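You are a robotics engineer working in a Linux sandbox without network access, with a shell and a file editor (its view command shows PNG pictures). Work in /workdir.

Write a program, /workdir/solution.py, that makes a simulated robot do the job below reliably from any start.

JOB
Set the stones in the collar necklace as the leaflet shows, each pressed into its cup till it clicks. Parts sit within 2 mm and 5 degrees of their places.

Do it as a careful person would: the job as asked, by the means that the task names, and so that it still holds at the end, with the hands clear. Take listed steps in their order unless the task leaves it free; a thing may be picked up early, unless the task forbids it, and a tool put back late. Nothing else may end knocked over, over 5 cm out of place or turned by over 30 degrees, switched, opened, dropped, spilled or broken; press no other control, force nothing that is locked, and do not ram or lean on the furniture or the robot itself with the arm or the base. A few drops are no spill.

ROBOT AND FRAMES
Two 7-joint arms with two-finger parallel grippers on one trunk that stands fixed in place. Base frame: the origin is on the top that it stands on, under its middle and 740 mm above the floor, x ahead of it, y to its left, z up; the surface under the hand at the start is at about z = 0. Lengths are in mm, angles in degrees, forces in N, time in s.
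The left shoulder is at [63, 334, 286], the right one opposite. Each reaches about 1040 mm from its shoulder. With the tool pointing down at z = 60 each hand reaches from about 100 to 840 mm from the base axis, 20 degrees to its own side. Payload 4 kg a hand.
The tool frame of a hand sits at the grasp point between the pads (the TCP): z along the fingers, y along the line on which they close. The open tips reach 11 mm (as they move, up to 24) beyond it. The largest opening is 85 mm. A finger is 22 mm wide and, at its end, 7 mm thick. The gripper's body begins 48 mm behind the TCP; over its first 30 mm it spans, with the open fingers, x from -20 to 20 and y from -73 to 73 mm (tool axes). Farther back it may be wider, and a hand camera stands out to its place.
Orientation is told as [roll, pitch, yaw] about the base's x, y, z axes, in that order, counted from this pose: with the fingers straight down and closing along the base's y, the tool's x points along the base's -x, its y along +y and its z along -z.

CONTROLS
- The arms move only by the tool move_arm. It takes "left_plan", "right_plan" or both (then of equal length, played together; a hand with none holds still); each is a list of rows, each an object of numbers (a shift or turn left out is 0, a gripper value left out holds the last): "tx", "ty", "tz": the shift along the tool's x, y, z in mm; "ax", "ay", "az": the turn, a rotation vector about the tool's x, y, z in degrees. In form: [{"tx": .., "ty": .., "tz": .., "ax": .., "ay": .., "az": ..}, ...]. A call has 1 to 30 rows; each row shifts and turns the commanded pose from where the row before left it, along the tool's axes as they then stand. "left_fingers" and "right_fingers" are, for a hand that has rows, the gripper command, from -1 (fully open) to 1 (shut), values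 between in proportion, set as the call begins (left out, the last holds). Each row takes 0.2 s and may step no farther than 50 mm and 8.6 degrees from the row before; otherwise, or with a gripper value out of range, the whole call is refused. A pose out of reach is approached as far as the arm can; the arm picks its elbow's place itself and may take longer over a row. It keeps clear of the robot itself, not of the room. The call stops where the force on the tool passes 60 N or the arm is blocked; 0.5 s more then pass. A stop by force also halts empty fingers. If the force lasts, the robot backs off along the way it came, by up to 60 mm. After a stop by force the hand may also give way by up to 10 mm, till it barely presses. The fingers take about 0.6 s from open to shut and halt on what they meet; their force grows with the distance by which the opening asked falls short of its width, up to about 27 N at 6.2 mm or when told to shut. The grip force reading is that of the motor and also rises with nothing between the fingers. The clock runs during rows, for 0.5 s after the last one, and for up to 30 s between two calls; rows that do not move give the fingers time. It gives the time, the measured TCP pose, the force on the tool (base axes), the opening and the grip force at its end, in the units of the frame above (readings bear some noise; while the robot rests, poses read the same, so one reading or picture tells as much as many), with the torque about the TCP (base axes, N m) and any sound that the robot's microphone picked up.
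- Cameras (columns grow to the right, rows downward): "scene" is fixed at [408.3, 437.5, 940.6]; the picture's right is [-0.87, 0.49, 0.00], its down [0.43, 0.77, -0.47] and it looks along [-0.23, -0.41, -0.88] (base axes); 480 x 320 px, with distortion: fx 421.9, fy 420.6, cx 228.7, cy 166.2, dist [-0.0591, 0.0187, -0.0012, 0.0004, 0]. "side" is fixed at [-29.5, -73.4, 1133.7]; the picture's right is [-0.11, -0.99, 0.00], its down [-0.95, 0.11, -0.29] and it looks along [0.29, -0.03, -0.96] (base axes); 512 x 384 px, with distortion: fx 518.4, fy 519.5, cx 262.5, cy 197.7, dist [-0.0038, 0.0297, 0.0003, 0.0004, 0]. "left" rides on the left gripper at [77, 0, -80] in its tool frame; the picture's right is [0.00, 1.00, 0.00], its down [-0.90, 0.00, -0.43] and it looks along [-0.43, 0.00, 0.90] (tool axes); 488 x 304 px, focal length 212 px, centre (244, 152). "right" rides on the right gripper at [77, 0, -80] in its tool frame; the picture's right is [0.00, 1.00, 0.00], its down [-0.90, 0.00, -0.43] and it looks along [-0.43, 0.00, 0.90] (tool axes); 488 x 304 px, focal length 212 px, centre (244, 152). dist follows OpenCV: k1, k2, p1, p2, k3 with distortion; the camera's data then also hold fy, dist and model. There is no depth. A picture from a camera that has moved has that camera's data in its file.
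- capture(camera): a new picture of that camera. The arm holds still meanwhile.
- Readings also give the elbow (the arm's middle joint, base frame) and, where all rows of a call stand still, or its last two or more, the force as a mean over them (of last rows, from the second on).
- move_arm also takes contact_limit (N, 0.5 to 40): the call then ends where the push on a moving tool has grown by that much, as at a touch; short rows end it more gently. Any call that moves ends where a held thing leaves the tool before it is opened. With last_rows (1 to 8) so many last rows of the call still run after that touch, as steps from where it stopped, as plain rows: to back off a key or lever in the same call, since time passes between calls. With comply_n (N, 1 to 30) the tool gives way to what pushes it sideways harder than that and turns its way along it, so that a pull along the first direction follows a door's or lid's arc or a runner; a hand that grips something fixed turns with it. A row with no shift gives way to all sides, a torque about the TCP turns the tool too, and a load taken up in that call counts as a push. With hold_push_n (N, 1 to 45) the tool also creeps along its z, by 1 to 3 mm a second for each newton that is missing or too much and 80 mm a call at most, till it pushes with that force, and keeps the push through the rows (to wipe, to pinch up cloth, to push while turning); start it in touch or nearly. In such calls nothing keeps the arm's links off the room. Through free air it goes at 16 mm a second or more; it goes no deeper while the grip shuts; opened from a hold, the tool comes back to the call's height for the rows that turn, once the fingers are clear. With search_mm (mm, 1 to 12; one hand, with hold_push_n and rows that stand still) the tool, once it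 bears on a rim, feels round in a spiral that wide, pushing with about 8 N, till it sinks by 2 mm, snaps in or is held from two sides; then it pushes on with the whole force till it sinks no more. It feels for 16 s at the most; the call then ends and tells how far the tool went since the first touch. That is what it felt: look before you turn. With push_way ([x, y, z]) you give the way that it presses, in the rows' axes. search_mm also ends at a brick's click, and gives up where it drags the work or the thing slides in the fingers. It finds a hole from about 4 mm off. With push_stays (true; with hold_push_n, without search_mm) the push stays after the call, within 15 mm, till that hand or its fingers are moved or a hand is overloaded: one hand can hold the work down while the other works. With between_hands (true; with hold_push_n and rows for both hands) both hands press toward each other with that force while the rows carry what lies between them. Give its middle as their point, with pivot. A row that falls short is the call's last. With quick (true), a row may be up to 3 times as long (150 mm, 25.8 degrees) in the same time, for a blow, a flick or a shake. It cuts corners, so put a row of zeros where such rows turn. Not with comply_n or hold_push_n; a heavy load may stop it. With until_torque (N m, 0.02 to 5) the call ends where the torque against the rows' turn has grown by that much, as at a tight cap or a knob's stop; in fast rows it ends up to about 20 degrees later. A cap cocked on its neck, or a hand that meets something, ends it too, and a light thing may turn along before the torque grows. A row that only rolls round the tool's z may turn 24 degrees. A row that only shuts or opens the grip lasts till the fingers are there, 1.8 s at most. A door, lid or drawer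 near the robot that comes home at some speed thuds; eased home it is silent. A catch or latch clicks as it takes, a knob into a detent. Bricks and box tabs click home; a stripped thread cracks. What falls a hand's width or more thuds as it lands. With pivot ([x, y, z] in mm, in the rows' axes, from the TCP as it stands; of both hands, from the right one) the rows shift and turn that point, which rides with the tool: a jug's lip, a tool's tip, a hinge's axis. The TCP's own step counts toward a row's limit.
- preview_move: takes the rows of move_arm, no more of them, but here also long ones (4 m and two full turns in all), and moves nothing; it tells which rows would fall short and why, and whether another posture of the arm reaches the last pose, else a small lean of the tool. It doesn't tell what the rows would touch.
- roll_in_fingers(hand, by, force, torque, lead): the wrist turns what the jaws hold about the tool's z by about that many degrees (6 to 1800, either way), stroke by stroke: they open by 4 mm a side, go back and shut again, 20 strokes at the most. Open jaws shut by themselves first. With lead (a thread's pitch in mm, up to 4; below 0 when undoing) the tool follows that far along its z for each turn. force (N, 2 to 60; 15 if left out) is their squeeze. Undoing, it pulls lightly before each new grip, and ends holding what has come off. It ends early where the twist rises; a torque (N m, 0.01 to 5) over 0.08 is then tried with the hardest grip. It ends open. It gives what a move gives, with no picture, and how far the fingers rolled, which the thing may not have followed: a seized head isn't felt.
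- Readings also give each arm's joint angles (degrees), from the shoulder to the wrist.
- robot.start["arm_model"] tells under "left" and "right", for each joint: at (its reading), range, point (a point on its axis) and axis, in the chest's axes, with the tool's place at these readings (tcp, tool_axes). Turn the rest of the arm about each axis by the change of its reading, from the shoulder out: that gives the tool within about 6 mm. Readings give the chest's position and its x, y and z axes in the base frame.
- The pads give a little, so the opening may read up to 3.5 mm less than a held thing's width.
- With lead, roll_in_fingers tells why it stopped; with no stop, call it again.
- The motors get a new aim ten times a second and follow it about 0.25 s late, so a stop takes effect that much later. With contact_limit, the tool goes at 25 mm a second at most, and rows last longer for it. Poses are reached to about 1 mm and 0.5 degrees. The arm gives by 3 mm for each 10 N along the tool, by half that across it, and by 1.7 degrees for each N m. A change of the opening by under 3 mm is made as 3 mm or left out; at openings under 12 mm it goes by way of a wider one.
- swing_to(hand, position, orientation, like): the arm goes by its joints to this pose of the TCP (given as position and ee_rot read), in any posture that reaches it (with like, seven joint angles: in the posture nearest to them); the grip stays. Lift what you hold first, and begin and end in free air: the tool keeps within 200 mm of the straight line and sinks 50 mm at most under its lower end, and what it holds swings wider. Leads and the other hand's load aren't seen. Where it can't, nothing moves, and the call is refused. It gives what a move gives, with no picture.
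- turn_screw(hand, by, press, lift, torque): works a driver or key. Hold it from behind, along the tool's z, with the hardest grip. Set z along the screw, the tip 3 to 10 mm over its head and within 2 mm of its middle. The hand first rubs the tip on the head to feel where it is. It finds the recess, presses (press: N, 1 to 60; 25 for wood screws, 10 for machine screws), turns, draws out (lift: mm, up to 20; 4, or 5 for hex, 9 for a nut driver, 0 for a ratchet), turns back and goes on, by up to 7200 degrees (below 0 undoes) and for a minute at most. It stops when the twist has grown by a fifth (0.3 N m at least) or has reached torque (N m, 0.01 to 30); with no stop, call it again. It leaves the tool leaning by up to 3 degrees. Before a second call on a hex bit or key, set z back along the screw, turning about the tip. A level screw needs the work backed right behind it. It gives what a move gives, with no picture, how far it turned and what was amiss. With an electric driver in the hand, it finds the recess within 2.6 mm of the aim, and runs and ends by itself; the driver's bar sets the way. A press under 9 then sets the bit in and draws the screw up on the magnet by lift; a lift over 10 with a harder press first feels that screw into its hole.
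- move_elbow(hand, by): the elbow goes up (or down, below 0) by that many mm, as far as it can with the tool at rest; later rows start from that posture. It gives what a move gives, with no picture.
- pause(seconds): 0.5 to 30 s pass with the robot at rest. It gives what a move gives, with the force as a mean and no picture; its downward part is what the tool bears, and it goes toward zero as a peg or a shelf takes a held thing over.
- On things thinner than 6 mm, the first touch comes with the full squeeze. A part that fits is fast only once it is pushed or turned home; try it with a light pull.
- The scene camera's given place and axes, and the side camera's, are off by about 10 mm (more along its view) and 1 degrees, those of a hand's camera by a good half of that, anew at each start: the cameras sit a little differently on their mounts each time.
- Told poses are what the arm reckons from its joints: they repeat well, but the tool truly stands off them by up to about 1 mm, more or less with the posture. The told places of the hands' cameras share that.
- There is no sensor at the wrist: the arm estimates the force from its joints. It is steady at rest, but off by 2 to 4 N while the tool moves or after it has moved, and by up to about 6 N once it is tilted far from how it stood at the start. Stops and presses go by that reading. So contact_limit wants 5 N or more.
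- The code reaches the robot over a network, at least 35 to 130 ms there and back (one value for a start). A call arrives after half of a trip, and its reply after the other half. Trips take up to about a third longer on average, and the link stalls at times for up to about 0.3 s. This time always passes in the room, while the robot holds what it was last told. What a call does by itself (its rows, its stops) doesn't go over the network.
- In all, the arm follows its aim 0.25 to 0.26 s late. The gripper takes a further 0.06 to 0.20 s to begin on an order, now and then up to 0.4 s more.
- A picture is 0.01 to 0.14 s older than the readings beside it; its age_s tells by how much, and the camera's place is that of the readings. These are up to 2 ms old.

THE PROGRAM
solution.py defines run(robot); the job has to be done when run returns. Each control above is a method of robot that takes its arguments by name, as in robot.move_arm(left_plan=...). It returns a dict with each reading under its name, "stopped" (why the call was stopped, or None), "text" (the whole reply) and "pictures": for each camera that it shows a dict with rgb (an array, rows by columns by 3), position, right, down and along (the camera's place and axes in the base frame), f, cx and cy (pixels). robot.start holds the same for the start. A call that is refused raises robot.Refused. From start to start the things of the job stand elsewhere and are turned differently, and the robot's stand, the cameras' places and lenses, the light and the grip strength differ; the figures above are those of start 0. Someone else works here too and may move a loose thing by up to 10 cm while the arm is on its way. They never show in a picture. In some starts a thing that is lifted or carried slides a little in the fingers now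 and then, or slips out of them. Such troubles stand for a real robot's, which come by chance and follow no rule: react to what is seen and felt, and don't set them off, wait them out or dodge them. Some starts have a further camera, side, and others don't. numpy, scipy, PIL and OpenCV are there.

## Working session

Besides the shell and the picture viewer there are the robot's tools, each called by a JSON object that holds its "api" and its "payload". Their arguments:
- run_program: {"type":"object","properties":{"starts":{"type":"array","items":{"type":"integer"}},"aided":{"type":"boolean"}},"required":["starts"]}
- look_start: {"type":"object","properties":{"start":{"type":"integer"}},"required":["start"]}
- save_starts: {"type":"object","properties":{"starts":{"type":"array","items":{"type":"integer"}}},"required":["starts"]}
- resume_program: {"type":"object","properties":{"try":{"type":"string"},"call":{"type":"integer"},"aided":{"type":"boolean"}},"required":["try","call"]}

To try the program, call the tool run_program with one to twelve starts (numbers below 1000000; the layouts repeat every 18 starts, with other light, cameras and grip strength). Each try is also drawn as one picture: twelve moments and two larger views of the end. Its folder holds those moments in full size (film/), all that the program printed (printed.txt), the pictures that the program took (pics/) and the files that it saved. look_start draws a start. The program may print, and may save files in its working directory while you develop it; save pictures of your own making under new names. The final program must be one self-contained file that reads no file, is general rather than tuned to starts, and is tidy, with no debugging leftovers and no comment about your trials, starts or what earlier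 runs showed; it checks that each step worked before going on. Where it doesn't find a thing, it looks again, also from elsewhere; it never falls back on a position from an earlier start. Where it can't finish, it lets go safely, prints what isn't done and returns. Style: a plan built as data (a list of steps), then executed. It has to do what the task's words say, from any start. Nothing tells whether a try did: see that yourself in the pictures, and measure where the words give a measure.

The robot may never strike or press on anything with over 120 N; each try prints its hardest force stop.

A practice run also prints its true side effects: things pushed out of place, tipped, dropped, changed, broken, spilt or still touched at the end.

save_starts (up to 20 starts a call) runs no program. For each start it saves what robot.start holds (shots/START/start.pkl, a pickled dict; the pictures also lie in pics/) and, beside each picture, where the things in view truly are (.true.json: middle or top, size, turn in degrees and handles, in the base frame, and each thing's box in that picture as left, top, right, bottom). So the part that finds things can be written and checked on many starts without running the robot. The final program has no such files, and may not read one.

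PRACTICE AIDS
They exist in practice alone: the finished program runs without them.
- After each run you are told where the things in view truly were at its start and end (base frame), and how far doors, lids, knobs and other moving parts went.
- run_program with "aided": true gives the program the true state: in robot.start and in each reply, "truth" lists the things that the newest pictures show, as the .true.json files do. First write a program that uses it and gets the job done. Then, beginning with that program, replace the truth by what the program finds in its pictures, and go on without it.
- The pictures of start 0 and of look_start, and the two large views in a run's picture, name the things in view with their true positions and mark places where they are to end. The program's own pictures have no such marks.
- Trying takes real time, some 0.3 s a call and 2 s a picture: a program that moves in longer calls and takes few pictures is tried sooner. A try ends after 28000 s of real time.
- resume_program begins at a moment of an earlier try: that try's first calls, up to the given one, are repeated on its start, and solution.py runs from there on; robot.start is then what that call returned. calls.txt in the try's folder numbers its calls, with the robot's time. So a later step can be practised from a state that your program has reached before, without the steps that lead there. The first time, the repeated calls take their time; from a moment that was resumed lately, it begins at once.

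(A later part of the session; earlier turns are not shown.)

```bash
cd /workdir/dev/parts; cat c_necklace.py e_plan.py
```

```text
# ------------------------------------------------------------------------------------------------
# Seeing the necklace
# ------------------------------------------------------------------------------------------------

CUP_OUTLINES = {kind: grown(outline, RIM_WIDTH) for kind, outline in OUTLINES.items()}
NECKLACE_MIDDLE = np.array([95.0, 0.0, 0.0])


@dataclass(eq=False)
class Cup:
    step: int
    kind: str
    place: np.ndarray       # in the necklace's frame, at the height of the rim
    filled: bool = False


def necklace_pose(x, y, yaw):
    """The necklace's frame: on the table under the middle of the neck ring, x toward the pendant."""
    return Pose(np.array([x, y, 0.0]), about_z(yaw))


def outside_box(points, box):
    """How far points lie outside a rectangle; below 0 inside it."""
    return np.maximum(np.maximum(box[0] - points[..., 0], points[..., 0] - box[1]),
                      np.maximum(box[2] - points[..., 1], points[..., 1] - box[3]))


def level_grid(xs, ys, z):
    return with_z(np.stack(np.meshgrid(xs, ys, indexing="ij"), axis=-1), z)


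def wire_points(cups):
    """Points along the neck ring and along the links from each row of cups to the next."""
    ring = polygon(NECK_RING[1], NECK_RING[1], 120) + (NECK_RING[0], 0)
    places = [cup.place[:2] for cup in cups]
    links = [(a, b) for a, b in itertools.permutations(places, 2)
             if np.linalg.norm(a - b) < 43 and np.linalg.norm(b) > np.linalg.norm(a) + 20]
    links += [(place, 0.75 * place) for place in places if np.linalg.norm(place) < 80]
    return np.vstack([ring] + [np.linspace(a, b, 12) for a, b in links])


class Board:
    """Mat and pad, and on them the necklace, which slides a little between its pins."""

    def __init__(self, necklace, cups):
        self.frame = self.necklace = necklace
        self.cups, self.wires = cups, wire_points(cups)
        self.lost = False       # a cup wasn't where it was expected

    def in_reach(self, point):
        """Whether a loose stone can lie there: on the table before the leaflet, off the robot's feet."""
        return (-40 < point[0] < self.frame.p[0] - MAT_BOX[0] + 5 and -560 < point[1] < 400
                and all(np.linalg.norm(point[:2] - COLUMNS[:, :2], axis=1) > COLUMNS[:, 2]))

    def floor_under(self, points):
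        local = self.frame.local(points)
        return np.select([outside_box(local, PAD_BOX) < 0, outside_box(local, MAT_BOX) < 0],
                         [PAD_Z, MAT_Z], TABLE_Z)

    def relief(self, around, margin=0.0):
        """A function that tells, near a place, the height of floor, necklace and set stones."""
        steps = np.arange(-50, 50, 0.5)
        points = around + level_grid(steps, steps, 0)
        heights, local = self.floor_under(points), self.necklace.local(points)[..., :2]
        for places, top in ((self.wires, WIRE_Z), (PINS, PIN_Z)):
            heights[KDTree(places).query(local)[0] < 2.0] = top
        for cup in self.cups:
            outline, normals = OUTLINES[cup.kind], edge_normals(OUTLINES[cup.kind])
            across, edges = (local - cup.place[:2]) @ normals.T, (outline * normals).sum(axis=1)
            beyond, scale = (across - edges).max(axis=-1), (across / edges).max(axis=-1)
            inside = SEATED_Z
            if cup.filled:
                inside = HOME_Z + np.interp(scale, *zip(*CROWNS[cup.kind][::-1], (1.0, BAND_TOP)))
            heights = np.select([beyond < 0.3, beyond < RIM_WIDTH], [inside, RIM_Z], heights)
        heights = cv2.dilate(heights.T.astype(np.float32), disc(1 + 2 * round(margin / 0.5)))
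        return lambda places: sample(heights, ((places - around)[..., :2] - steps[0]) / 0.5)

    def mat_colour(self, views):
        grid = self.frame(level_grid(np.arange(-60, 180, 6), np.r_[-330:-130:6, 130:330:6], MAT_Z))
        seen = [(view, view.pixels(grid)) for view in views]
        colour = np.median(np.vstack([sample(view.rgb, pixels)[sample(view.free, pixels) > 0.99]
                                      for view, pixels in seen]), axis=0)
        return colour / colour[1]

    def mask(self, view):
        """Mark in a view what lies beside the set stones, and what beside the whole necklace."""
        def cover(image, outline, top):
            prism = np.vstack([with_z(outline, PAD_Z), with_z(outline, top)])
            fill_hull(image, view.pixels(self.necklace(prism)), 0)

        view.beside_stones = view.free.copy()
        for cup in self.cups:
            if cup.filled:
                cover(view.beside_stones, grown(OUTLINES[cup.kind], 1.5) + cup.place[:2], HOME_Z + STONE_HEIGHT)
        view.beside_necklace = view.beside_stones.copy()
        for cup in self.cups:
            cover(view.beside_necklace, grown(CUP_OUTLINES[cup.kind], 1.0) + cup.place[:2], RIM_Z)
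        for point in self.wires:
            cover(view.beside_necklace, point + polygon(3.3, 3.3, 6), RIM_Z - 1)

    def relocate(self, view):
        """Move the whole board to where a picture shows the necklace, if that is far from where it was."""
        middle, yaw = self.necklace(NECKLACE_MIDDLE), bearing(self.necklace.R[:, 0])
        score, necklace = match_necklace(view, self.cups, middle, 110, yaw + np.arange(-30, 31, 2))
        if score > 0.4 and np.linalg.norm(necklace(NECKLACE_MIDDLE) - middle) > 6:
            self.frame = self.necklace = necklace
        self.lost = False

    def follow(self, view):
        """Bring the necklace's pose up to date by the empty cups in a picture; where each was seen."""
        cups = [cup for cup in self.cups if not cup.filled and view.covers(self.necklace(cup.place), 1)]
        if not cups:
            return {}
        necklace = slide_onto_rims(view, self.necklace, cups)
        seen = {cup: view.on_level(pixel, RIM_Z) for cup, pixel in sight_cups(view, necklace, cups)}
        if seen:
            places, found = np.array([cup.place for cup in seen]), self.necklace.local(list(seen.values()))
            arms = places - places.mean(axis=0)
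            spin = about_z(np.degrees(np.cross(arms, found - places)[:, 2].sum() / ((arms ** 2).sum() + 60 ** 2)))
            self.necklace = self.necklace @ Pose(found.mean(axis=0) - spin @ places.mean(axis=0), spin)
        return seen


def brightness(view):
    return cv2.GaussianBlur(view.rgb.astype(np.float32) @ np.float32([0.7, 0.3, 0]), (0, 0), 0.5)


def match_necklace(view, cups, around, reach, yaws):
    """Slide the pattern of the cups over the rectified picture; the best score and pose."""
    cell, corner = 2.0, np.array([10.0, -100.0])
    pattern = np.zeros((86 * 4, 101 * 4), np.uint8)
    for cup in cups:
        fill_hull(pattern, ((CUP_OUTLINES[cup.kind] + cup.place[:2] - corner) / cell * 4 + 1.5)[:, ::-1], 255)
    pattern = cv2.resize(pattern, (101, 86), interpolation=cv2.INTER_AREA).astype(np.float32)
    pattern = cv2.GaussianBlur(pattern, (0, 0), 0.8)
    image = np.sqrt(brightness(view))
    image = np.where(view.free > 0.5, image, np.percentile(image, 10)).astype(np.float32)
    xs, ys = (np.arange(-reach, size * cell + reach, cell) for size in pattern.shape)
    grid = level_grid(xs + corner[0], ys + corner[1], RIM_Z) - NECKLACE_MIDDLE
    best = (-1.0, None)
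    for yaw in yaws:
        frame = Pose(with_z(around[:2], 0), about_z(yaw))
        flat = cv2.GaussianBlur(sample(image, view.pixels(frame(grid))), (0, 0), 0.6)
        flat[::2, ::2] += 0.3       # a grain that keeps blank parts from matching
        _, score, _, (column, row) = cv2.minMaxLoc(cv2.matchTemplate(flat, pattern, cv2.TM_CCOEFF_NORMED))
        if score > best[0]:
            origin = frame(np.array([xs[row], ys[column], 0]) - NECKLACE_MIDDLE)
            best = (score, necklace_pose(origin[0], origin[1], yaw))
    return best


def guess_mount(view, cups, around, yaws):
    """Shift the hand's camera along its view to where the pattern of the cups matches best."""
    def score(shift):
        view.hand.mount = np.array([0, 0, shift, 0, 0, 0], float)
        view.refresh()
        return match_necklace(view, cups, around, 30, yaws)[0]

    score(max(range(-24, 25, 4), key=score))


def slide_onto_rims(view, necklace, cups):
    """The necklace's pose, shifted so that the outlines of these cups are bright inside and dark outside."""
    image, score = np.log(brightness(view) + 10), 0.0
    shifts = level_grid(np.arange(-7, 8), np.arange(-7, 8), 0).reshape(-1, 1, 3)
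    for cup in cups:
        points, normals = along_outline(CUP_OUTLINES[cup.kind], 36)
        inner, outer = (view.pixels(necklace(with_z(points + side * normals, 0) + cup.place + shifts))
                        for side in (-1.0, 1.2))
        fall = np.clip(sample(image, inner) - sample(image, outer), -0.6, 0.6)
        score += (fall * sample(view.free, inner) * sample(view.free, outer)).sum(axis=1)
    return necklace.shifted(necklace.R @ shifts[score.argmax(), 0])


def measure_cup(view, image, necklace, cup, reach):
    """Fit a cup's bright rim near its expected place; the cup's middle, or None."""
    points, normals = along_outline(CUP_OUTLINES[cup.kind], 48)
    design = np.column_stack([normals, np.ones(len(normals))])
    fit = np.zeros(3)       # shift along and across, and swelling by glare
    for span in (reach, 1.3, 1.0):
        offsets = np.arange(-span - 0.4, span + 0.41, 0.1)
        line = (points + cup.place[:2] + fit[:2])[:, None] + normals[:, None] * (offsets + fit[2])[:, None]
        pixels = view.pixels(necklace(with_z(line, RIM_Z)))
        profile = sample(image, pixels)
        fall = profile[:, :-8] - profile[:, 8:]
        peak = fall.argmax(axis=1)
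        seen = (sample(view.free, pixels).min(axis=1) > 0.5) & (fall.max(axis=1) > 4)
        seen &= (peak > 0) & (peak < fall.shape[1] - 1)
        if seen.mean() < 0.6:
            return None
        found, weights = offsets[4:-4][peak], seen.astype(float)
        for _ in range(8):
            change = np.linalg.lstsq(design * weights[:, None], found * weights, rcond=None)[0]
            misses = found - design @ change
            weights = seen / np.sqrt(1 + (misses / 0.25) ** 2)
        fit += change
    if (seen & (abs(misses) < 0.5)).mean() < 0.62 or abs(fit[2]) > 0.8:
        return None
    return necklace(cup.place + [fit[0], fit[1], 0])


def sight_cups(view, necklace, cups, reach=2.0):
    """The empty cups that a picture shows, as pairs of cup and pixel."""
    image, sightings = brightness(view), []
    for cup in cups:
        middle = measure_cup(view, image, necklace, cup, reach)
        if middle is not None:
            sightings.append((cup, view.pixels(middle)))
    return sightings


def adjust(sighted, necklace):
    """The camera's mount and the necklace's pose that best explain the cups in several pictures."""
    def misses(values):
        pose, parts = necklace_pose(*values[6:9]), [values[:6] / [6, 6, 10, 1, 1, 1]]
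        for (view, sightings), error in zip(sighted, values[9:].reshape(-1, 6)):
            camera = view.camera_with(values[:6]).shifted(-view.hand.bias) @ Pose(error[:3], turn(error[3:]))
            pixels = view.pixels(pose([cup.place for cup, _ in sightings]), camera)
            parts += [(pixels - [pixel for _, pixel in sightings]).ravel() / 0.15,
                      error / [0.25, 0.25, 0.25, 0.04, 0.04, 0.04]]
        return np.concatenate(parts)

    start = np.concatenate([sighted[0][0].hand.mount, necklace.p[:2], [bearing(necklace.R[:, 0])],
                            np.zeros(6 * len(sighted))])
    result = least_squares(misses, start, loss="soft_l1", f_scale=2.0, max_nfev=40)
    return result.x[:6], necklace_pose(*result.x[6:9]), float(np.median(abs(result.fun)))


# ------------------------------------------------------------------------------------------------
# Planning grips and ways
# ------------------------------------------------------------------------------------------------

# The hand behind its fingers as balls (x, y, z, radius) in the tool frame; the last is the camera.
HAND_BALLS = np.array([(0, 30, -58, 21), (0, -30, -58, 21), (0, 0, -62, 22), (0, 0, -95, 38),
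                       (0, 0, -130, 42), (0, 0, -180, 44), (0, 0, -245, 44), (0, 0, -310, 46),
                       (77, 0, -90, 24)], float)
BALL_MARGIN = 14.0
TRAVEL_Z, LOOK_Z, HOVER = 88.0, 66.0, 35.0
OPEN_MIDDLE = np.array([310.0, 0.0, 135.0])
PICK_SLACK, PUT_SLACK = 8.0, 5.0        # how much wider than the stone the fingers open
BAND_MIDDLE = (CHAMFER + BAND_TOP) / 2
TIP_CLEARANCE = {"set": 2.3, "turn": 0.3, "shift": 0.9}     # over the stone's lowest point
SPARE_PLACES = [(u, v, MAT_Z) for u in (-20, 30, 80, 130) for v in (-285, -230, -175, 175, 230, 285)]


@functools.lru_cache(maxsize=None)
def hand_probes(opening):
    """Points of the fingers and of their closing way, and the hand's balls: (x, y, z, radius)."""
    tip, inner = tip_reach(opening), opening / 2
    finger = np.vstack([
        box_corners((-11, -4, 4, 11), (inner, inner + PAD_THICKNESS), (tip, tip - 10, tip - 22)),
        box_corners((-11, 11), (inner - PICK_SLACK / 2, inner + PAD_THICKNESS / 2), (tip,)),
        box_corners((-8, 0, 8), (inner + 14,), (tip - 6, tip - 18, tip - 30)),
        box_corners((-15, 15), (inner + 1, inner + 12, inner + 24), (tip - 40,))])
    return np.vstack([with_z(finger, 0), with_z(finger * [1, -1, 1], 0), HAND_BALLS])


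class Room:
    """What the hand has to keep clear of, as upright prisms."""

    def __init__(self, board, stones, wanted=None):
        self.board, posts = board, []
        for box, top in ((MAT_BOX, MAT_Z), (PAD_BOX, PAD_Z)):
            posts += [(x, y, 2.5, top) for x, y, _ in board.frame(box_corners(box[:2], box[2:], (0,)))]
        if wanted is None or not wanted.on_pad:     # else the grips are fitted to the necklace itself
            for cup in board.cups:
                x, y, _ = board.necklace(cup.place)
                posts.append((x, y, RADII[cup.kind] + RIM_WIDTH + 0.2, RIM_Z))
                if cup.filled:
                    posts.append((x, y, RADII[cup.kind], HOME_Z + STONE_HEIGHT))
        for stone in stones:
            if stone is not wanted:
                x, y, z = stone.middle
                flat = stone.pose is not None and stone.pose.tilt < 5
                radius = RADII[stone.kind or "teardrop"]
                posts.append((x, y, radius + 0.5, z + 7) if flat else (x, y, radius + 2, z + 11))
        self.posts = np.vstack([COLUMNS, posts])

    def gap(self, poses, opening):
        """The least sideways gap between the hand in these poses and what it doesn't pass over."""
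        probes = hand_probes(round(opening))
        points = np.vstack([pose(probes[:, :3]) for pose in poses])
        radius = np.tile(probes[:, 3], len(poses))
        bottom = points[:, 2] - radius - np.where(radius > 0, 4.0, 0.2)
        local = self.board.frame.local(points)
        to_leaflet = local[:, 0] - MAT_BOX[0] + 10 + 0.3 * points[:, 2]
        sides = np.column_stack([
            np.linalg.norm(points[:, None, :2] - self.posts[:, :2], axis=2) - self.posts[:, 2],
            outside_box(local, MAT_BOX), outside_box(local, PAD_BOX), to_leaflet, np.full(len(points), -50.0)])
        tops = np.r_[self.posts[:, 3], MAT_Z, PAD_Z, 280.0, TABLE_Z]
        return float((np.where(bottom[:, None] < tops, sides, 200.0).min(axis=1)
                      - radius - BALL_MARGIN * (radius > 0)).min())

    def awkwardness(self, hand, pose, opening):
        """A cost of working at a pose and of hovering over it; infinite where that can't be done."""
        poses = [pose, pose.shifted(HOVER * UP)]
        strain = max(hand.strain(each) for each in poses)
        gap = self.gap(poses, opening) if strain < 0.95 else 0.0
        return 2 * strain ** 2 + 0.25 * max(0.0, 6 - gap) if gap > 1 else np.inf

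    def way(self, hand, start, end, opening):
        """The poses of a way from start to end that passes over the stones, or None."""
        def raised(pose):
            return pose.at_height(max(pose.p[2], TRAVEL_Z))

        def drawn_out(pose):
            offset = OPEN_MIDDLE - pose.p
            return pose.shifted(offset * 120 / max(120, np.linalg.norm(offset))).at_height(OPEN_MIDDLE[2])

        def drawn_level(pose):
            return drawn_out(pose).at_height(pose.p[2])

        def righted(pose):
            return tool_pose(pose.p, yaw_and_lean(pose.R)[0])

        choices = [(raised,), (raised, righted), (raised, drawn_level), (raised, drawn_level, righted),
                   (raised, drawn_out), (raised, drawn_out, righted), (raised, drawn_out, drawn_out, righted)]
        if np.linalg.norm(end.p - start.p) < 40:
            choices.insert(0, ())
        allowed = min(0.5, self.gap([start], opening)), max(1.0, hand.strain(start))
        for stages in choices:
            out, back = ([*itertools.accumulate(stages, lambda pose, stage: stage(pose), initial=pose)]
                         for pose in (start, end))
            way = hand.route(*out[1:], *back[::-1], start=start)
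            if self.gap(way, opening) >= allowed[0] and max(map(hand.strain, way)) <= allowed[1]:
                return way
        return None


@dataclass
class Transfer:
    """How a hand takes a stone and where it lets go of it."""
    cost: float
    width: float
    held: Pose          # the stone in the tool's frame
    pitch: float        # of the tool at letting go
    slack: float = PICK_SLACK
    hand: Hand = None
    pick: Pose = None
    put: Pose = None
    cup: Cup = None     # None if it goes to a spare place


def grip_lines(stone):
    """The level lines along which fingers can close on the band: (point, direction, width)."""
    outline, pose = OUTLINES[stone.kind], stone.pose
    normals = edge_normals(outline)
    if 12 < pose.tilt < 168:
        normals = np.outer((1, -1), unit(np.cross(UP, pose.R[:, 2])) @ pose.R[:, :2])
    for normal in normals:
        across, along = outline @ normal, outline @ [-normal[1], normal[0]]
        faces = [along[across > across.max() - 0.3], along[across < across.min() + 0.3]]
        low, high = max(face.min() for face in faces), min(face.max() for face in faces)
        if len(normals) == 2 or (high > low - 0.5 and min(map(len, faces)) > 1):
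            point = normal * (across.max() + across.min()) / 2 + np.array([-normal[1], normal[0]]) * (low + high) / 2
            yield with_z(point, BAND_MIDDLE), with_z(normal, 0), float(np.ptp(across))


def pitch_pairs(stone, aim):
    """The pitches of the tool at taking and at letting go, with a cost for each pair."""
    tilt = stone.pose.tilt
    if aim != "turn":
        return [(pitch, pitch, (pitch / 25) ** 2) for pitch in range(-30, 31 if aim == "set" else 51, 10)]
    turns = [(tilt - 90, 0.0)] if tilt > 130 else [(tilt - left, left / 25) for left in (0, 15, 28) if left < tilt]
    pairs = [(low, low + by, cost + (low / 35) ** 2 + ((low + by) / 70) ** 2)
             for by, cost in turns for low in range(-35, 1, 5) if low + by <= 72]
    return pairs + [(high, low, cost) for low, high, cost in pairs]


def grips(stone, aim):
    """Ways to hold the stone by two faces of its band."""
    shape, pose = SHAPES[stone.kind], stone.pose
    lines = list(grip_lines(stone))
    narrowest = min(width for _, _, width in lines)
    patch = box_corners((-1.5, 0, 1.5), (0,), np.linspace(-2.7, 2.7, 10))
    floor = pose(shape.corners)[:, 2].min() + 0.9
    for (point, direction, width), (first, last, cost) in itertools.product(lines, pitch_pairs(stone, aim)):
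        closing = unit((pose.R @ direction) * [1, 1, 0])
        turned = turn(closing * (last - first)) @ pose.R
        if aim == "turn" and angle_between(turned[:, 2], UP) > pose.tilt - abs(last - first) + 2:
            continue
        height = ((point - shape.corners) @ turned[2]).max()
        rotation = tool_pose(point, bearing(closing) - 90, first).R.T @ pose.R
        touching = patch @ np.array([np.cross(direction, UP), direction, UP]) @ rotation.T
        if aim == "turn":       # a stone that is left on its side should lie low
            cost += 0.5 * (height - 7) * (pose.tilt > 130)
        else:
            cost += 0.4 * (width - narrowest)
        for offset in (0, 2, -2, 3.5, -3.5, 5, -5, 7.5, -7.5):
            rooms = pose(point)[2] - floor, height - TIP_CLEARANCE[aim]
            depth = min(5.0, *((room - PAD_HALF_WIDTH * abs(np.sin(pitch)) - offset * np.sin(pitch)) / np.cos(pitch)
                               for room, pitch in zip(rooms, np.radians([first, last]))))
            covered = np.mean((touching[:, 2] < depth) & (abs(touching[:, 0] + offset) < PAD_HALF_WIDTH))
            if covered >= 0.5:
                held = Pose(np.array([offset, 0, tip_reach(width) - depth]) - rotation @ point, rotation)
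                yield Transfer(cost + 5 * (1 - covered) + 0.06 * abs(offset), width, held, last)


def swept_by_fingers(opening):
    """Points of the underside of the space through which the fingers shut, in the tool frame."""
    inner = opening / 2
    ends = box_corners(np.linspace(-11, 11, 12), np.linspace(-1, 1, 25) * (inner + PAD_THICKNESS), (0,))
    sides = box_corners((-11, 11), ends[:25, 1], range(-12, 0, 2))
    links = box_corners(range(-8, 9, 4), np.outer((-1, 1), inner + np.array([9, 12, 15])).ravel(), (-6,))
    return np.vstack([ends, sides, links]) + tip_reach(opening) * UP


def pinches(stone, board):
    """Ways to hold a stone however it lies, with the fingertips as low as the things round it allow."""
    relief, surface = board.relief(stone.middle, margin=1.0), stone.pose(SHAPES[stone.kind].surface)
    narrowest = np.ptp(surface[:, :2] @ DIRECTIONS.T, axis=0).min()
    offsets = np.arange(-16, 17, 2.0)
    for yaw, pitch, slack in itertools.product(range(0, 360, 10), range(-40, 41, 20), (5, 8, 14)):
        tool = tool_pose(stone.middle, yaw, pitch)
        across = tool.local(surface)[:, 1]
        width = float(np.ptp(across))
        tip = tip_reach(width)
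        places = tool([0, across.min() + width / 2, -tip]) + offsets[:, None] * heading(yaw)
        swept = swept_by_fingers(width + slack) @ tool.R.T + places[:, None]
        places[:, 2] += (np.maximum(relief(swept), surface[:, 2].min() + 0.3) - swept[..., 2]).max(axis=1) + 0.6
        local = (surface - places[:, None]) @ tool.R
        depth = np.minimum(tip - local[..., 2], PAD_HALF_WIDTH - abs(local[..., 0]))
        # By how much the part between the pads is narrower than the whole, should the hand be a little off.
        covered = depth > np.array([0.5, 2.5, 4.5])[:, None, None]
        spans = np.where(covered, across, -50).max(axis=2) - np.where(covered, across, 50).min(axis=2)
        losses = np.minimum(width - spans, 8.0)
        costs = np.array([1.0, 0.5, 0.2]) @ losses + 0.06 * abs(offsets)
        best = costs.argmin()
        if losses[0, best] < 4:
            cost = costs[best] + 0.4 * (width - narrowest) + (pitch / 35) ** 2 + 12 / slack
            cost += (stone.failures > 1) * np.cos(np.radians(2 * yaw + 137 * stone.failures))    # try other sides
            yield Transfer(cost, width, Pose(places[best], tool.R).inverse() @ stone.pose, pitch, slack)


def puts(transfer, kind, room):
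    """The tool's poses at which it could let go: over the cup, or over a spare place on the mat."""
    if transfer.cup is not None:
        for spin in range(0, 360, SYMMETRY[kind]):
            seated = Pose(with_z(transfer.cup.place[:2], SEATED_Z), about_z(spin))
            yield room.board.necklace @ seated @ transfer.held.inverse()
        return
    for place in room.board.frame(SPARE_PLACES):
        if (np.linalg.norm(room.posts[:, :2] - place[:2], axis=1) - room.posts[:, 2]).min() > 28:
            for yaw in range(0, 360, 30):
                rotation = tool_pose(place, yaw, transfer.pitch).R @ transfer.held.R
                yield standing_on(SHAPES[kind], rotation, place, MAT_Z) @ transfer.held.inverse()


def pressing_pose(point, put):
    """The upright tool with its shut fingertips on a seated stone, turned as it let go of it."""
    return tool_pose(with_z(point[:2], SEATED_Z + STONE_HEIGHT + tip_reach(0)), yaw_and_lean(put.R)[0])


def detour(hand, start, end):
    change = hand.polar(end) - hand.polar(start)
    return abs(change[3]) / 250 + np.linalg.norm(end.p - start.p) / 600


def sequel_cost(transfer, put, room):
    """How awkward the next step is: pressing, turning a stone off its side, or a grip the other way round."""
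    hand, stone = transfer.hand, put @ transfer.held
    if transfer.cup is not None:
        return 0.0 if hand.strain(pressing_pose(put.p, put)) < 0.85 else np.inf
    yaw, pitch = (bearing(stone.R[:, 2]), -20) if 45 < stone.tilt < 135 else (yaw_and_lean(put.R)[0], 0)
    return min(room.awkwardness(hand, tool_pose(with_z(stone.p[:2], MAT_Z + 32), yaw + 180, pitch), 25), 4.0)


def completed(transfer, kind, room):
    """The transfer with its best place of letting go; at an infinite cost if there is none."""
    hand, options = transfer.hand, [(np.inf, None)]
    for put in puts(transfer, kind, room):
        cost = room.awkwardness(hand, put, transfer.width + PUT_SLACK)
        if np.isfinite(cost):
            options.append((cost + detour(hand, transfer.pick, put) + sequel_cost(transfer, put, room), put))
    cost, put = min(options, key=lambda option: option[0])
    return replace(transfer, cost=transfer.cost + cost, put=put)


def plan_transfers(stone, aim, cup, hands, room):
    """Transfers that set, turn, shift or rescue a stone, the best first."""
    holds, transfers = list(pinches(stone, room.board) if aim == "rescue" else grips(stone, aim)), []
    for hand in hands:
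        picks = []
        for hold in holds:
            pick = stone.pose @ hold.held.inverse()
            cost = hold.cost + room.awkwardness(hand, pick, hold.width + hold.slack)
            if np.isfinite(cost):
                cost += 1.5 if hand.parked else detour(hand, hand.goal, pick) + 0.5 * (not hovers(hand, pick))
                picks.append(replace(hold, cost=cost, hand=hand, pick=pick, cup=cup))
        taken = []
        for transfer in sorted(picks, key=lambda transfer: transfer.cost):
            apart = [abs(turn_vector(other.pick.R.T @ transfer.pick.R)).max() for other in taken]
            if len(taken) < 10 and min(apart, default=90) > 4:
                transfer = completed(transfer, stone.kind, room)
                if np.isfinite(transfer.cost):
                    taken.append(transfer)
        transfers += taken
    return sorted(transfers, key=lambda transfer: transfer.cost)


def hovers(hand, pick):
    """Whether the hand stands about over this pose."""
    return (np.linalg.norm(hand.goal.p - pick.p - HOVER * UP) < 7
            and np.linalg.norm(turn_vector(hand.goal.R.T @ pick.R)) < 17)


def viewpoints(hand, point, distance, room, unlike=None):
    """Tool poses from which the camera sees a point from about that far, the best first."""
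    options = []
    for twist, pitch, ahead in itertools.product(range(30, 331, 20), (0, 15, -15, 28, -28), (0, 9, 20, 30)):
        pose = tool_pose(point, bearing(point - hand.shoulder) + twist, pitch)
        sight = pose.R @ turn([0, -ahead, 0]) @ UP
        pose = pose.shifted(-distance * sight - pose.R @ CAMERA_IN_TOOL)
        slant = angle_between(sight, -UP)
        if slant < 46 and np.hypot(*(pose.p - hand.shoulder)[:2]) > 200:
            farther = max(0.0, (pose.p[2] - LOOK_Z) / sight[2])
            pose = pose.shifted(-farther * sight)
            cost = room.awkwardness(hand, pose, 60) + (pitch / 30) ** 2 + (slant / 30) ** 2
            cost += farther / 25 + 0.3 * (ahead == 0)
            cost += 0 if hand.parked else detour(hand, hand.goal, pose)
            cost += 3 * (unlike is not None and angle_between(sight, point - unlike.camera.p) < 25)
            options.append((cost, pose))
    return [pose for cost, pose in sorted(options, key=lambda option: option[0]) if np.isfinite(cost)]
```

```bash
cd /workdir/dev/parts; cat d_stones.py; cat ../debug.py; cat ../drop.py; cat ../ed1.py
```

```text
# ------------------------------------------------------------------------------------------------
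# Seeing the stones
# ------------------------------------------------------------------------------------------------

MIDDLE = np.array([0.0, 0.0, 5.2])      # a stone's centre of mass

# Weights of red, green and blue that make a gem stand out from mat, wood and gold, and its hue.
GEM_COLOURS = {
    "teardrop": ((0.9, -1.32, 0.42), 9), "round": ((0.9, -1.32, 0.42), 28),
    "square": ((0.9, -1.32, 0.42), 58), "hexagon": ((-0.7, 0.4, 0.3), 125),
    "oval": ((-0.9, 1.32, -0.42), 183),
}
WOOD_BLUE = -0.25       # the table's blue chroma in the light that makes the mat grey
DIRECTIONS = polygon(1, 1, 36)


class Shape:
    """A kind of stone as a convex body: origin in its underside, z toward the gem."""

    def __init__(self, kind):
        outline = OUTLINES[kind]
        rings = [with_z(grown(outline, -CHAMFER), 0), with_z(outline, CHAMFER), with_z(outline, BAND_TOP)]
        rings += [with_z(outline * scale, z) for scale, z in CROWNS[kind]]
        self.corners = np.vstack(rings)
        rings_and_faces = np.array([rings[0] * [0, 0, 1], *rings, rings[-1] * [0, 0, 1]])
        self.surface = np.linspace(rings_and_faces[:-1], rings_and_faces[1:], 3, endpoint=False).reshape(-1, 3)
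        self.radius = np.linalg.norm(self.corners - MIDDLE, axis=1).max()
        index = np.arange(len(self.corners)).reshape(len(rings), -1)
        after = np.roll(index, -1, axis=1)
        faces = [(index[0, ::-1], "gold"), (index[-1], "gem")]
        for ring in (0, 1, *range(3, len(rings) - 1)):
            quads = np.column_stack([index[ring], after[ring], after[ring + 1], index[ring + 1]])
            faces += [(quad, "gold" if ring < 2 else "gem") for quad in quads]
        loops = [self.corners[face] for face, _ in faces]
        areas = np.array([np.cross(loop, np.roll(loop, -1, axis=0)).sum(axis=0) / 2 for loop in loops])
        self.normals, self.areas = unit(areas), np.linalg.norm(areas, axis=1)
        self.gold = np.array([part == "gold" for _, part in faces])
        self.touches = np.zeros((len(faces), len(self.corners)), np.float32)
        self.rests = {}     # the orientations in which it can lie on a level surface
        for row, (face, _), loop, normal in zip(self.touches, faces, loops, self.normals):
            row[face] = 1
            inward = np.cross(normal, unit(np.roll(loop, -1, axis=0) - loop))
            if ((MIDDLE - loop) * inward).sum(axis=1).min() > -0.3:
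                tilt = angle_between(normal, -UP)
                rest = turn([0, tilt, 0]) @ about_z(-bearing(normal))
                self.rests[round(tilt), round(bearing(normal)) % SYMMETRY[kind]] = rest


SHAPES = {kind: Shape(kind) for kind in OUTLINES}


@dataclass(eq=False)
class Stone:
    kind: str               # None while only its gold has been seen
    middle: np.ndarray
    pose: Pose = None       # known once it has been measured from close by
    views: list = field(default_factory=list)
    misfit: float = 0.0
    failures: int = 0
    in_the_way: bool = False    # it keeps the fingers from a neighbour

    @property
    def on_pad(self):
        return self.middle[2] > PAD_Z


def balanced(view):
    return cv2.GaussianBlur((view.rgb / view.hand.white).astype(np.float32), (0, 0), 0.6)


def chroma(colours):
    logs = np.log(np.maximum(colours, 0) + 4)
    return logs[..., 0] - logs[..., 1], logs[..., 2] - logs[..., 1]


def gem_signal(colours, kind):
    if kind != "pearl":
        return colours @ np.float32(GEM_COLOURS[kind][0]) * ~is_gold(colours)
    red, blue = chroma(colours)
    pale = np.clip((blue + 0.22) / 0.09, 0, 1) * np.clip((0.25 - np.maximum(abs(red), blue)) / 0.1, 0, 1)
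    return colours[..., 1] * pale


def is_gold(colours):
    """Gold is yellower than the wood, which itself turns yellow where it is overexposed."""
    red, blue = chroma(colours)
    limit = np.clip(-0.22 - 2.5 * red, -0.5, np.where(colours[..., 1] > 195, -0.45, -0.22))
    return (blue < limit) & (red > -0.1) & (red < -0.6 * blue)


def is_coloured(colours):
    """Whether a colour is that of a gem other than the pearl."""
    red, blue = chroma(colours)
    return (np.hypot(red, blue) > 0.3) & (blue > -0.17 - 0.05 * red) & (colours.max(axis=-1) > 25)


def shows_stone(view, necklace, cup):
    """Whether a picture shows a stone in the cup or its bare gold floor; None where glare hides which."""
    middle = np.vstack([polygon(2, 2, 6), polygon(4, 4, 12)]) + cup.place[:2]
    pixels = view.pixels(necklace(with_z(middle, RIM_Z + 2)))
    if is_gold(sample(balanced(view), pixels)).mean() > 0.75:
        return False
    return None if (sample(view.rgb, pixels)[:, :2].min(axis=1) > 205).mean() > 0.3 else True


def blobs(mask):
    count, labels = cv2.connectedComponents(mask.astype(np.uint8), connectivity=4)
    for label, box in enumerate(find_objects(labels), 1):
        rows, columns = np.nonzero(labels[box] == label)
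        yield rows + box[0].start, columns + box[1].start


def on_floor(view, board, pixel, height):
    """The middle of a stone of which this pixel shows a point at that height."""
    for level in (PAD_Z, MAT_Z, TABLE_Z):
        point = view.on_level(pixel, level + height)
        if board.floor_under(point + with_z(polygon(3, 3, 8), 0)).max() >= level:
            return with_z(point[:2], level + 6)


def surroundings(view, board, colours):
    """For each place of a picture, how bright the mat would look there and how blue the floor is."""
    rows, columns = np.mgrid[0:colours.shape[0]:4, 0:colours.shape[1]:4]
    floor = board.floor_under(view.on_level(np.dstack([columns, rows]), MAT_Z))
    light = colours[::4, ::4, 1] / np.select([floor == PAD_Z, floor == MAT_Z], [0.51, 1.0], 1.68)
    own_blue, free = WOOD_BLUE * (floor == TABLE_Z), view.free[::4, ::4] > 0.5
    light, tint = (median_filter(np.where(free, part, np.median(part[free])), 15)
                   for part in (light, chroma(colours[::4, ::4])[1] - own_blue))
    return [cv2.resize(part, colours.shape[1::-1]) for part in (light, own_blue + tint)]


def spot_stones(view, board, pearls_on_necklace):
    """All that looks like a loose stone in a picture.  Glare on an empty cup looks like a pearl."""
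    colours = balanced(view)
    red, blue = chroma(colours)
    light, floor_blue = surroundings(view, board, colours)
    creamy = (blue < -0.07) & (abs(blue - floor_blue) > 0.06)
    white = gem_signal(colours, "pearl") > light * np.where(creamy, 0.85, 1.5)
    white = cv2.morphologyEx(white.astype(np.uint8), cv2.MORPH_OPEN, disc(3)) > 0
    gold = cv2.morphologyEx(is_gold(colours) * view.beside_necklace, cv2.MORPH_OPEN, disc(4)) > 0.5
    masks = [("gem", is_coloured(colours), 25), ("pearl", white, 35), (None, gold, 35)]
    stones, sights = [], []
    for look, mask, least in masks:
        for rows, columns in blobs(mask & (view.beside_stones > 0.5)):
            if len(rows) < 12:
                continue
            pixels = np.column_stack([columns, rows]).astype(float)
            middle = on_floor(view, board, pixels.mean(axis=0), 8)
            distance = np.linalg.norm(middle - view.camera.p)
            rays = unit(view.rays(pixels))
            area = ((rays @ view.camera.R[:, 2]) ** 3).sum() * (distance / view.focal) ** 2
            spread = abs(np.linalg.eigvalsh(np.cov(rays.T * distance))) ** 0.5
            glare = (look == "pearl" and view.beside_necklace[rows, columns].mean() < 0.5
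                     and not (pearls_on_necklace and np.median(view.rgb[rows, columns, 1]) < 235))
            if (not (least < area < 520 and spread[1] > 1.3 and spread[2] < 9 and view.covers(middle))
                    or glare or not board.in_reach(middle)
                    or any(np.linalg.norm(other - unit(rays.mean(axis=0))) * distance < 13 for other in sights)):
                continue
            kind = look
            if look == "gem":
                strong = np.argsort(np.hypot(red, blue)[rows, columns])[len(rows) // 2:]
                hue = bearing([np.median(part[rows, columns][strong]) for part in (red, blue)])
                kind = min(GEM_COLOURS, key=lambda name: abs(wrap(GEM_COLOURS[name][1] - hue)))
            stones.append(Stone(kind, middle))
            sights.append(unit(rays.mean(axis=0)))
    return stones


def gem_mask(colours, kind, shown, offset):
    """Where a gem shows in a patch of a picture; offset is the distance from the patch's middle."""
    if kind != "pearl":
        signal = gem_signal(colours, kind) * shown
        strong = np.percentile(signal[offset < 8], 80)
        return (signal > strong * (0.2 if kind == "hexagon" else 0.4)) & (strong > 12)
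    floor_blue = np.median(chroma(colours[(offset > 12) & (offset < 18)])[1])
    warmth = np.clip(WOOD_BLUE - floor_blue, 0, 0.15)       # of sunlight, beyond the wood's own
    colours = colours * np.exp(np.array([-0.6, 0, 1]) * warmth)
    signal = gem_signal(colours, kind) * shown
    mask = signal > max(0.4 * np.percentile(signal[offset < 8], 90), 45)
    grey_floor = (signal > 0.5 * colours[..., 1]) & (offset > 13)
    if grey_floor.mean() > 0.01:
        blue = chroma(colours)[1]
        mask &= (blue < np.median(blue[grey_floor]) - 0.05) | (signal > 1.5 * np.median(signal[grey_floor]))
    return mask


class Sighting:
    """The outlines of a stone's gem, of its gold and of the whole, across the line of sight.

    An outline is kept as its extent in each of the DIRECTIONS, in mm at the stone's distance.
    """
    CELL, HALF = 0.25, 24.0

    def __init__(self, view, middle, kind):
        sight = unit(middle - view.camera.p)
        right = unit(np.cross(view.camera.R[:, 1], sight))
        self.eye = Pose(view.camera.p, np.column_stack([right, np.cross(sight, right), sight]))
        self.distance = np.linalg.norm(middle - view.camera.p)
        steps = np.arange(-self.HALF, self.HALF, self.CELL)
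        grid = level_grid(steps, steps, self.distance)
        pixels = view.pixels(self.eye(grid))
        colours = sample(balanced(view), pixels)
        offset = np.linalg.norm(grid[..., :2], axis=-1)
        for_gem, for_gold = ((sample(mask, pixels) > 0.5) & (offset < 18)
                             for mask in (view.beside_stones, view.beside_necklace))
        gem = self.nearest(gem_mask(colours, kind, for_gem, offset), offset)
        gold = is_gold(colours) & for_gold
        self.on_necklace = (for_gem & ~for_gold)[offset < 9].mean() > 0.2
        whole = gem | gold | (is_coloured(colours) & for_gem & self.on_necklace)
        whole = self.nearest(cv2.morphologyEx(whole.astype(np.uint8), cv2.MORPH_CLOSE, disc(13)), offset)
        gem, gold = gem & whole, gold & whole & ~gem
        self.gold_share = gold.sum() / max(gold.sum() + gem.sum(), 1)
        parts = [("gem", gem, for_gem)] * int(self.gold_share < 0.75)
        parts += [("gold", gold, for_gold), ("whole", whole, for_gold)] * int(self.gold_share > 0.3)
        self.outlines = {}
        for part, mask, shown in parts:
            if mask.sum() * self.CELL ** 2 > 20:
                extents = grid[mask][:, :2] @ DIRECTIONS.T
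                weights = cv2.erode(shown.astype(np.uint8), disc(5))[mask][extents.argmax(axis=0)].astype(float)
                if kind == "pearl":     # its lower side mirrors the floor's colour
                    lower = DIRECTIONS @ (UP @ self.eye.R)[:2] < -0.22
                    weights[lower & gem[mask][extents.argmax(axis=0)]] *= 0.2
                if weights.mean() > 0.25 or self.on_necklace:
                    self.outlines[part] = (extents.max(axis=0), weights)
        if self.outlines:
            self.middle = self.eye(grid[whole].mean(axis=0))
        self.debug = colours, gem, gold  # DBG

    @staticmethod
    def nearest(mask, offset):
        """The blob that has most of itself near the middle, without thin strands."""
        mask = cv2.morphologyEx(mask.astype(np.uint8), cv2.MORPH_OPEN, disc(7))
        count, labels = cv2.connectedComponents(mask)
        if count < 2:
            return mask > 0
        return labels == 1 + np.bincount(labels.ravel(), np.exp(-(offset.ravel() / 8) ** 2))[1:].argmax()

    def at_height(self, z):
        sight = self.middle - self.eye.p
        return self.eye.p + sight * (z - self.eye.p[2]) / sight[2]

    def misses(self, shape, rotations, places, slack=0.0):
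        """By how much the stone in each of these poses misses what was seen, a slack shift apart."""
        corners = self.eye.local(shape.corners @ rotations.transpose(0, 2, 1) + places[:, None])
        extents = (corners[..., :2] / corners[..., 2:] * self.distance) @ DIRECTIONS.T
        to_eye = np.einsum("hij,hi->hj", rotations, unit(self.eye.p - places - rotations @ MIDDLE))
        facing = np.maximum(to_eye @ shape.normals.T, 0)
        result = []
        for part, (seen, weights) in self.outlines.items():
            faces = {"whole": True, "gem": ~shape.gold, "gold": shape.gold}[part]
            shown = (facing * faces) @ shape.touches > 0
            result.append(seen - np.where(shown[..., None], extents, -10.0).max(axis=1))
        weights = np.concatenate([weights for _, weights in self.outlines.values()])
        result = np.hstack(result)
        if slack:
            shifts = np.tile(DIRECTIONS, (len(self.outlines), 1))
            result -= np.clip((result * weights) @ np.linalg.pinv(shifts.T * weights), -slack, slack) @ shifts.T
        result = np.where(weights > 0, result * weights, np.maximum(result, 0))     # where hidden, it may go on
        result = result.reshape(len(places), len(self.outlines), -1)
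        weights = weights.reshape(len(self.outlines), -1)
        swelling = np.clip(result.sum(axis=2) / (weights.sum(axis=1) + 2), -0.7, 0.7)     # by blur
        result = (result - swelling[..., None] * weights).reshape(len(places), -1)
        share = (facing * shape.gold) @ shape.areas / (facing @ shape.areas) - self.gold_share
        share -= np.clip(share, -0.1, 0.6 if self.on_necklace else 0.25)
        return np.hstack([result, np.tile(10 * share[:, None], 6)])


def misfit(misses):
    """A mean of the misses that a few bad places don't spoil."""
    return np.mean(np.sqrt(misses ** 2 + 0.01) - 0.1, axis=-1)


def all_misses(sightings, shape, rotations, places, slack):
    """The misses in all sightings; the arm's error gives some slack to all but the latest."""
    return np.hstack([sighting.misses(shape, rotations, places, slack * (sighting is not sightings[-1]))
                      for sighting in sightings])


def refine(sightings, shape, pose_of, count):
    """Vary pose_of(values) from zeros till it matches the sightings; the pose and its misfit."""
    def misses(values):
        poses = [pose_of(row) for row in np.atleast_2d(values)]
        rotations, places = np.array([pose.R for pose in poses]), np.array([pose.p for pose in poses])
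        return all_misses(sightings, shape, rotations, places, slack=1.5)

    values, nudges = np.zeros(count), np.vstack([np.zeros(count), np.eye(count), -np.eye(count)]) * 0.25
    for _ in range(12):
        tried = misses(values + nudges)
        slopes = (tried[1:count + 1] - tried[count + 1:]) / 0.5
        weighted = slopes / np.sqrt(1 + (tried[0] / 0.2) ** 2)
        step = np.linalg.solve(weighted @ slopes.T + 0.05 * np.eye(count), weighted @ tried[0])
        values -= np.clip(step, -2, 2)
        if abs(step).max() < 0.02:
            break
    return pose_of(values), float(misfit(misses(values))[0])


def standing_on(shape, rotation, middle, level):
    lowest = (shape.corners @ rotation[2]).min()
    return Pose(with_z((middle - rotation @ MIDDLE)[:2], level - lowest), rotation)


def fit_lying(sightings, kind, board):
    """The pose, on one of its faces, in which a stone best matches the sightings, and its misfit."""
    shape, latest = SHAPES[kind], sightings[-1]
    rotations = np.array([about_z(yaw) @ rest for rest in shape.rests.values() for yaw in range(0, 360, 15)])
    places = latest.middle - rotations @ MIDDLE
    rough = sum(misfit(sighting.misses(shape, rotations, places, slack=np.inf)) for sighting in sightings)
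    rough = rough.reshape(len(shape.rests), -1)
    chosen = [rotations[rest * rough.shape[1] + rough[rest].argmin()] for rest in rough.min(axis=1).argsort()[:3]]
    near = latest.middle + level_grid(np.arange(-13, 14), np.arange(-13, 14), 0).reshape(-1, 3)
    results = []
    for rotation, level in itertools.product(chosen, set(board.floor_under(near))):
        start = latest.at_height(level + 6)

        def pose_of(values):
            return standing_on(shape, about_z(values[2] * 5) @ rotation, start + [*values[:2], 0], level)

        pose, cost = refine(sightings, shape, pose_of, 3)
        corners = pose(shape.corners * [0.8, 0.8, 1])
        sunk = (board.floor_under(corners) - corners[:, 2]).max() > 4
        borne = board.floor_under(pose(MIDDLE) + with_z(polygon(2, 2, 4), 0)).max() >= level
        results.append((pose, cost + 0.2 * (sunk or not borne) + 0.06 * (abs(wrap(pose.tilt, 90)) > 1)))
    return min(results, key=lambda result: result[1])


def fit_leaning(sightings, kind, board):
    """The like for a stone that may lean on something: vary the poses that match well and rest low."""
    shape, latest, dice = SHAPES[kind], sightings[-1], np.random.default_rng(0)
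    relief = board.relief(latest.middle)
    rotations = np.array([about_z(yaw) @ turn([0, tilt, 0]) for yaw in range(0, 360, 90) for tilt in range(0, 181, 20)])
    middles = np.tile(latest.at_height(board.floor_under(latest.middle) + 8), (len(rotations), 1))
    for spread in (3.0, 2.0, 1.3, 0.8, 0.5, 0.3):
        rotations, middles = np.repeat(rotations, 20, axis=0), np.repeat(middles, 20, axis=0)
        changes = spread * dice.normal(size=(len(middles), 6))
        changes[::20] = 0
        rotations, middles = rotations @ turn(changes[:, :3] * [6, 6, 15]), middles + changes[:, 3:]
        points = (shape.surface - MIDDLE) @ rotations.transpose(0, 2, 1) + middles[:, None]
        middles[:, 2] += (relief(points) - points[..., 2]).max(axis=1)
        places = middles - rotations @ MIDDLE
        misfits = misfit(all_misses(sightings, shape, rotations, places, slack=0.7))
        best = np.argsort(misfits + 0.025 * middles[:, 2])[:30]
        rotations, middles = rotations[best], middles[best]
    return Pose(places[best[0]], rotations[0]), float(misfits[best[0]])


def turned_to_corners(views, pose):
    """An upright round stone's pose with a finer turn, from the twelve slight corners of its gem."""
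    rays, radii, corners = polygon(1, 1, 120), np.arange(5, 12, 0.1), 0
    for view in views:
        signal = balanced(view) @ np.float32(GEM_COLOURS["round"][0])
        middle = pose([0, 0, CROWNS["round"][0][1]])
        for _ in range(3):
            profiles = sample(signal, view.pixels(middle + with_z(rays[:, None] * radii[:, None], 0)))
            falls = (np.minimum(np.gradient(profiles, axis=1), 0) ** 2 + 1e-6) * np.exp(-((radii - 8.4) / 2) ** 2)
            waves = np.fft.ifft(falls @ radii / falls.sum(axis=1))
            middle += [2 * waves[1].real, 2 * waves[1].imag, 0]
        corners += waves[12] * np.exp(-(angle_between(view.camera.p - middle, UP) / 30) ** 2)
    return Pose(pose.p, about_z(np.angle(corners, deg=True) / 12))


def measure_stone(views, middle, kinds, board):
    """Which of these kinds the stone near middle is, how it lies, and the misfit; or None."""
    results = []
    for kind in kinds:
        sightings = [Sighting(view, middle, kind) for view in views]
        if all(sighting.outlines for sighting in sightings):
            pose, cost = fit_lying(sightings, kind, board)
            around = board.floor_under(pose(MIDDLE) + with_z(polygon(16, 16, 8), 0))
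            on_pad = pose(MIDDLE)[2] > PAD_Z
            if len(views) > 1 and (on_pad or (cost > 0.3 and np.ptp(around) > 0)):
                leaning, leaning_cost = fit_leaning(sightings, kind, board)
                if on_pad or leaning_cost < 0.7 * cost:
                    pose, cost = leaning, leaning_cost
            if kind == "round" and pose.tilt < 1:
                pose = turned_to_corners(views, pose)
            results.append((kind, pose, cost))
    return min(results, key=lambda result: result[2], default=None)




import pickle, time
JOB=[None]; LOG=[]; LAST=[None]; TRUTH=[[]]; NCALL=[0]; VIEWS=[]; T0=time.time()
def fmt(x):
    if isinstance(x,np.ndarray): return '['+' '.join(f'{v:.1f}' if abs(v)>=10 else f'{v:.2f}' for v in x.ravel())+']'
    if isinstance(x,(float,np.floating)): return f'{x:.2f}'
    if isinstance(x,(tuple,list)): return '('+' '.join(fmt(v) for v in x)+')'
    return str(x)
DBGF=[None]; TIMES={}
def say(*a):
    if DBGF[0] is None: DBGF[0]=open('dbg.txt','w') if 'data' not in __import__('sys').modules else __import__('sys').stdout
    _print(f'#{NCALL[0]}',*[fmt(x) for x in a],flush=True,file=DBGF[0])
import builtins; _print=builtins.print
if 'data' not in __import__('sys').modules:
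    def print(*a):
        say('PRINT',*a)
        if 'Trouble at' not in str(a[0]): _print(*a)
def truth_near(p):
    T=[t for t in TRUTH[0] if 'stone' in t['name']]
    if not T: return ''
    t=min(T,key=lambda t:np.linalg.norm(t['centre']-p)); return f"T:{t['name'][:4]} {t['centre']} y{t['yaw']} t{t['tilt']}"
def truth_in_hand(view):
    T=[t for t in TRUTH[0] if 'stone' in t['name']]
    if not T: return ''
    t=min(T,key=lambda t:np.linalg.norm(t['centre']-view.tool([0,0,20]))); return view.tool.local(t['centre']),t['tilt']
class Logged:
    def __init__(s,r): s.r=r; s.start=r.start; s.Refused=r.Refused
    def __getattr__(s,n):
        def f(**k):
            t=time.time(); rep=getattr(s.r,n)(**k); NCALL[0]+=1; LAST[0]=rep; TIMES.setdefault(n+'_search'*('search_mm' in k),[]).append(time.time()-t)
            if rep.get('truth') is not None and n=='capture': TRUTH[0]=rep['truth']
            if rep.get('stopped') and 'as much as' not in rep['stopped']: say('   STOP',rep['stopped'][:90],rep['left_wrist_force'],rep['right_wrist_force'],rep['left_joint angles'],rep['right_joint angles'])
            if rep.get('heard') and 'snap' not in str(rep['heard']): say('   HEARD',rep['heard'])
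            return rep
        return f
_look=Hand.look
def look(h):
    rep=h.robot.capture(camera=h.side); v=View(h,rep['pictures'][h.side])
    pic=dict(rep['pictures'][h.side]); pic['rgb']=cv2.imencode('.png',pic['rgb'])[1]
    VIEWS.append(dict(tag=NCALL[0],side=h.side,pic=pic,told=(h.told.p,h.told.R),opening=h.opening,truth=rep.get('truth'),joints=h.joints))
    if JOB[0] and JOB[0].board: b=JOB[0].board; VIEWS[-1].update(necklace=(b.necklace.p,b.necklace.R),filled=[c.filled for c in b.cups])
    return v
Hand.look=look
def dump(job):
    say('real time',time.time()-T0,'cpu',time.process_time(),[(k,len(v),round(sum(v))) for k,v in TIMES.items()])
    pickle.dump(dict(log=VIEWS,err=LOG,hands={h.side:(h.mount,h.bias,job.board.frame.p,job.board.frame.R,h.white) for h in job.hands if job.board is not None}),open('log.pkl','wb'))
def EXPERIMENT(job,put): return put

_run=run
def run(robot):
    try: _run(robot)
    finally: dump(JOB[0])


# stress test: let go of carried stones on purpose
import random
RNG=random.Random(); DROPS=[0]
_travel=Job.travel
def travel(self,end,opening=None,then=(),wanted=None):
    hand=self.hand
    if self.carried is not None and not self.troubled and DROPS[0]<14 and self.troubles<3 and RNG.random()<0.5:
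        way=self.room(wanted).way(hand,hand.goal,end,hand.opening)
        if way is not None and len(way)>3 and hand.can_follow(way):
            k=RNG.randrange(1,len(way)); DROPS[0]+=1
            hand.move(*way[:k],step=GENTLE_STEP); at=hand.pose.p
            try: hand.move(*way[k:k+2],opening=hand.opening+3.5,pushing=True)
            finally: say('DROP',self.carried[0].kind,at,k,len(way))
            hand.grip(0)
            raise Trouble('dropped on purpose')
    return _travel(self,end,opening,then,wanted)
Job.travel=travel
_run2=run
def run(robot):
    RNG.seed(int(abs(robot.start['right_position'][0]*10))+int(robot.start['pictures']['left']['rgb'].sum())); _run2(robot)
import re
def sub(f,a,b):
    p='/workdir/dev/parts/'+f; s=open(p).read(); assert s.count(a)==1,(f,a,s.count(a)); open(p,'w').write(s.replace(a,b))
```

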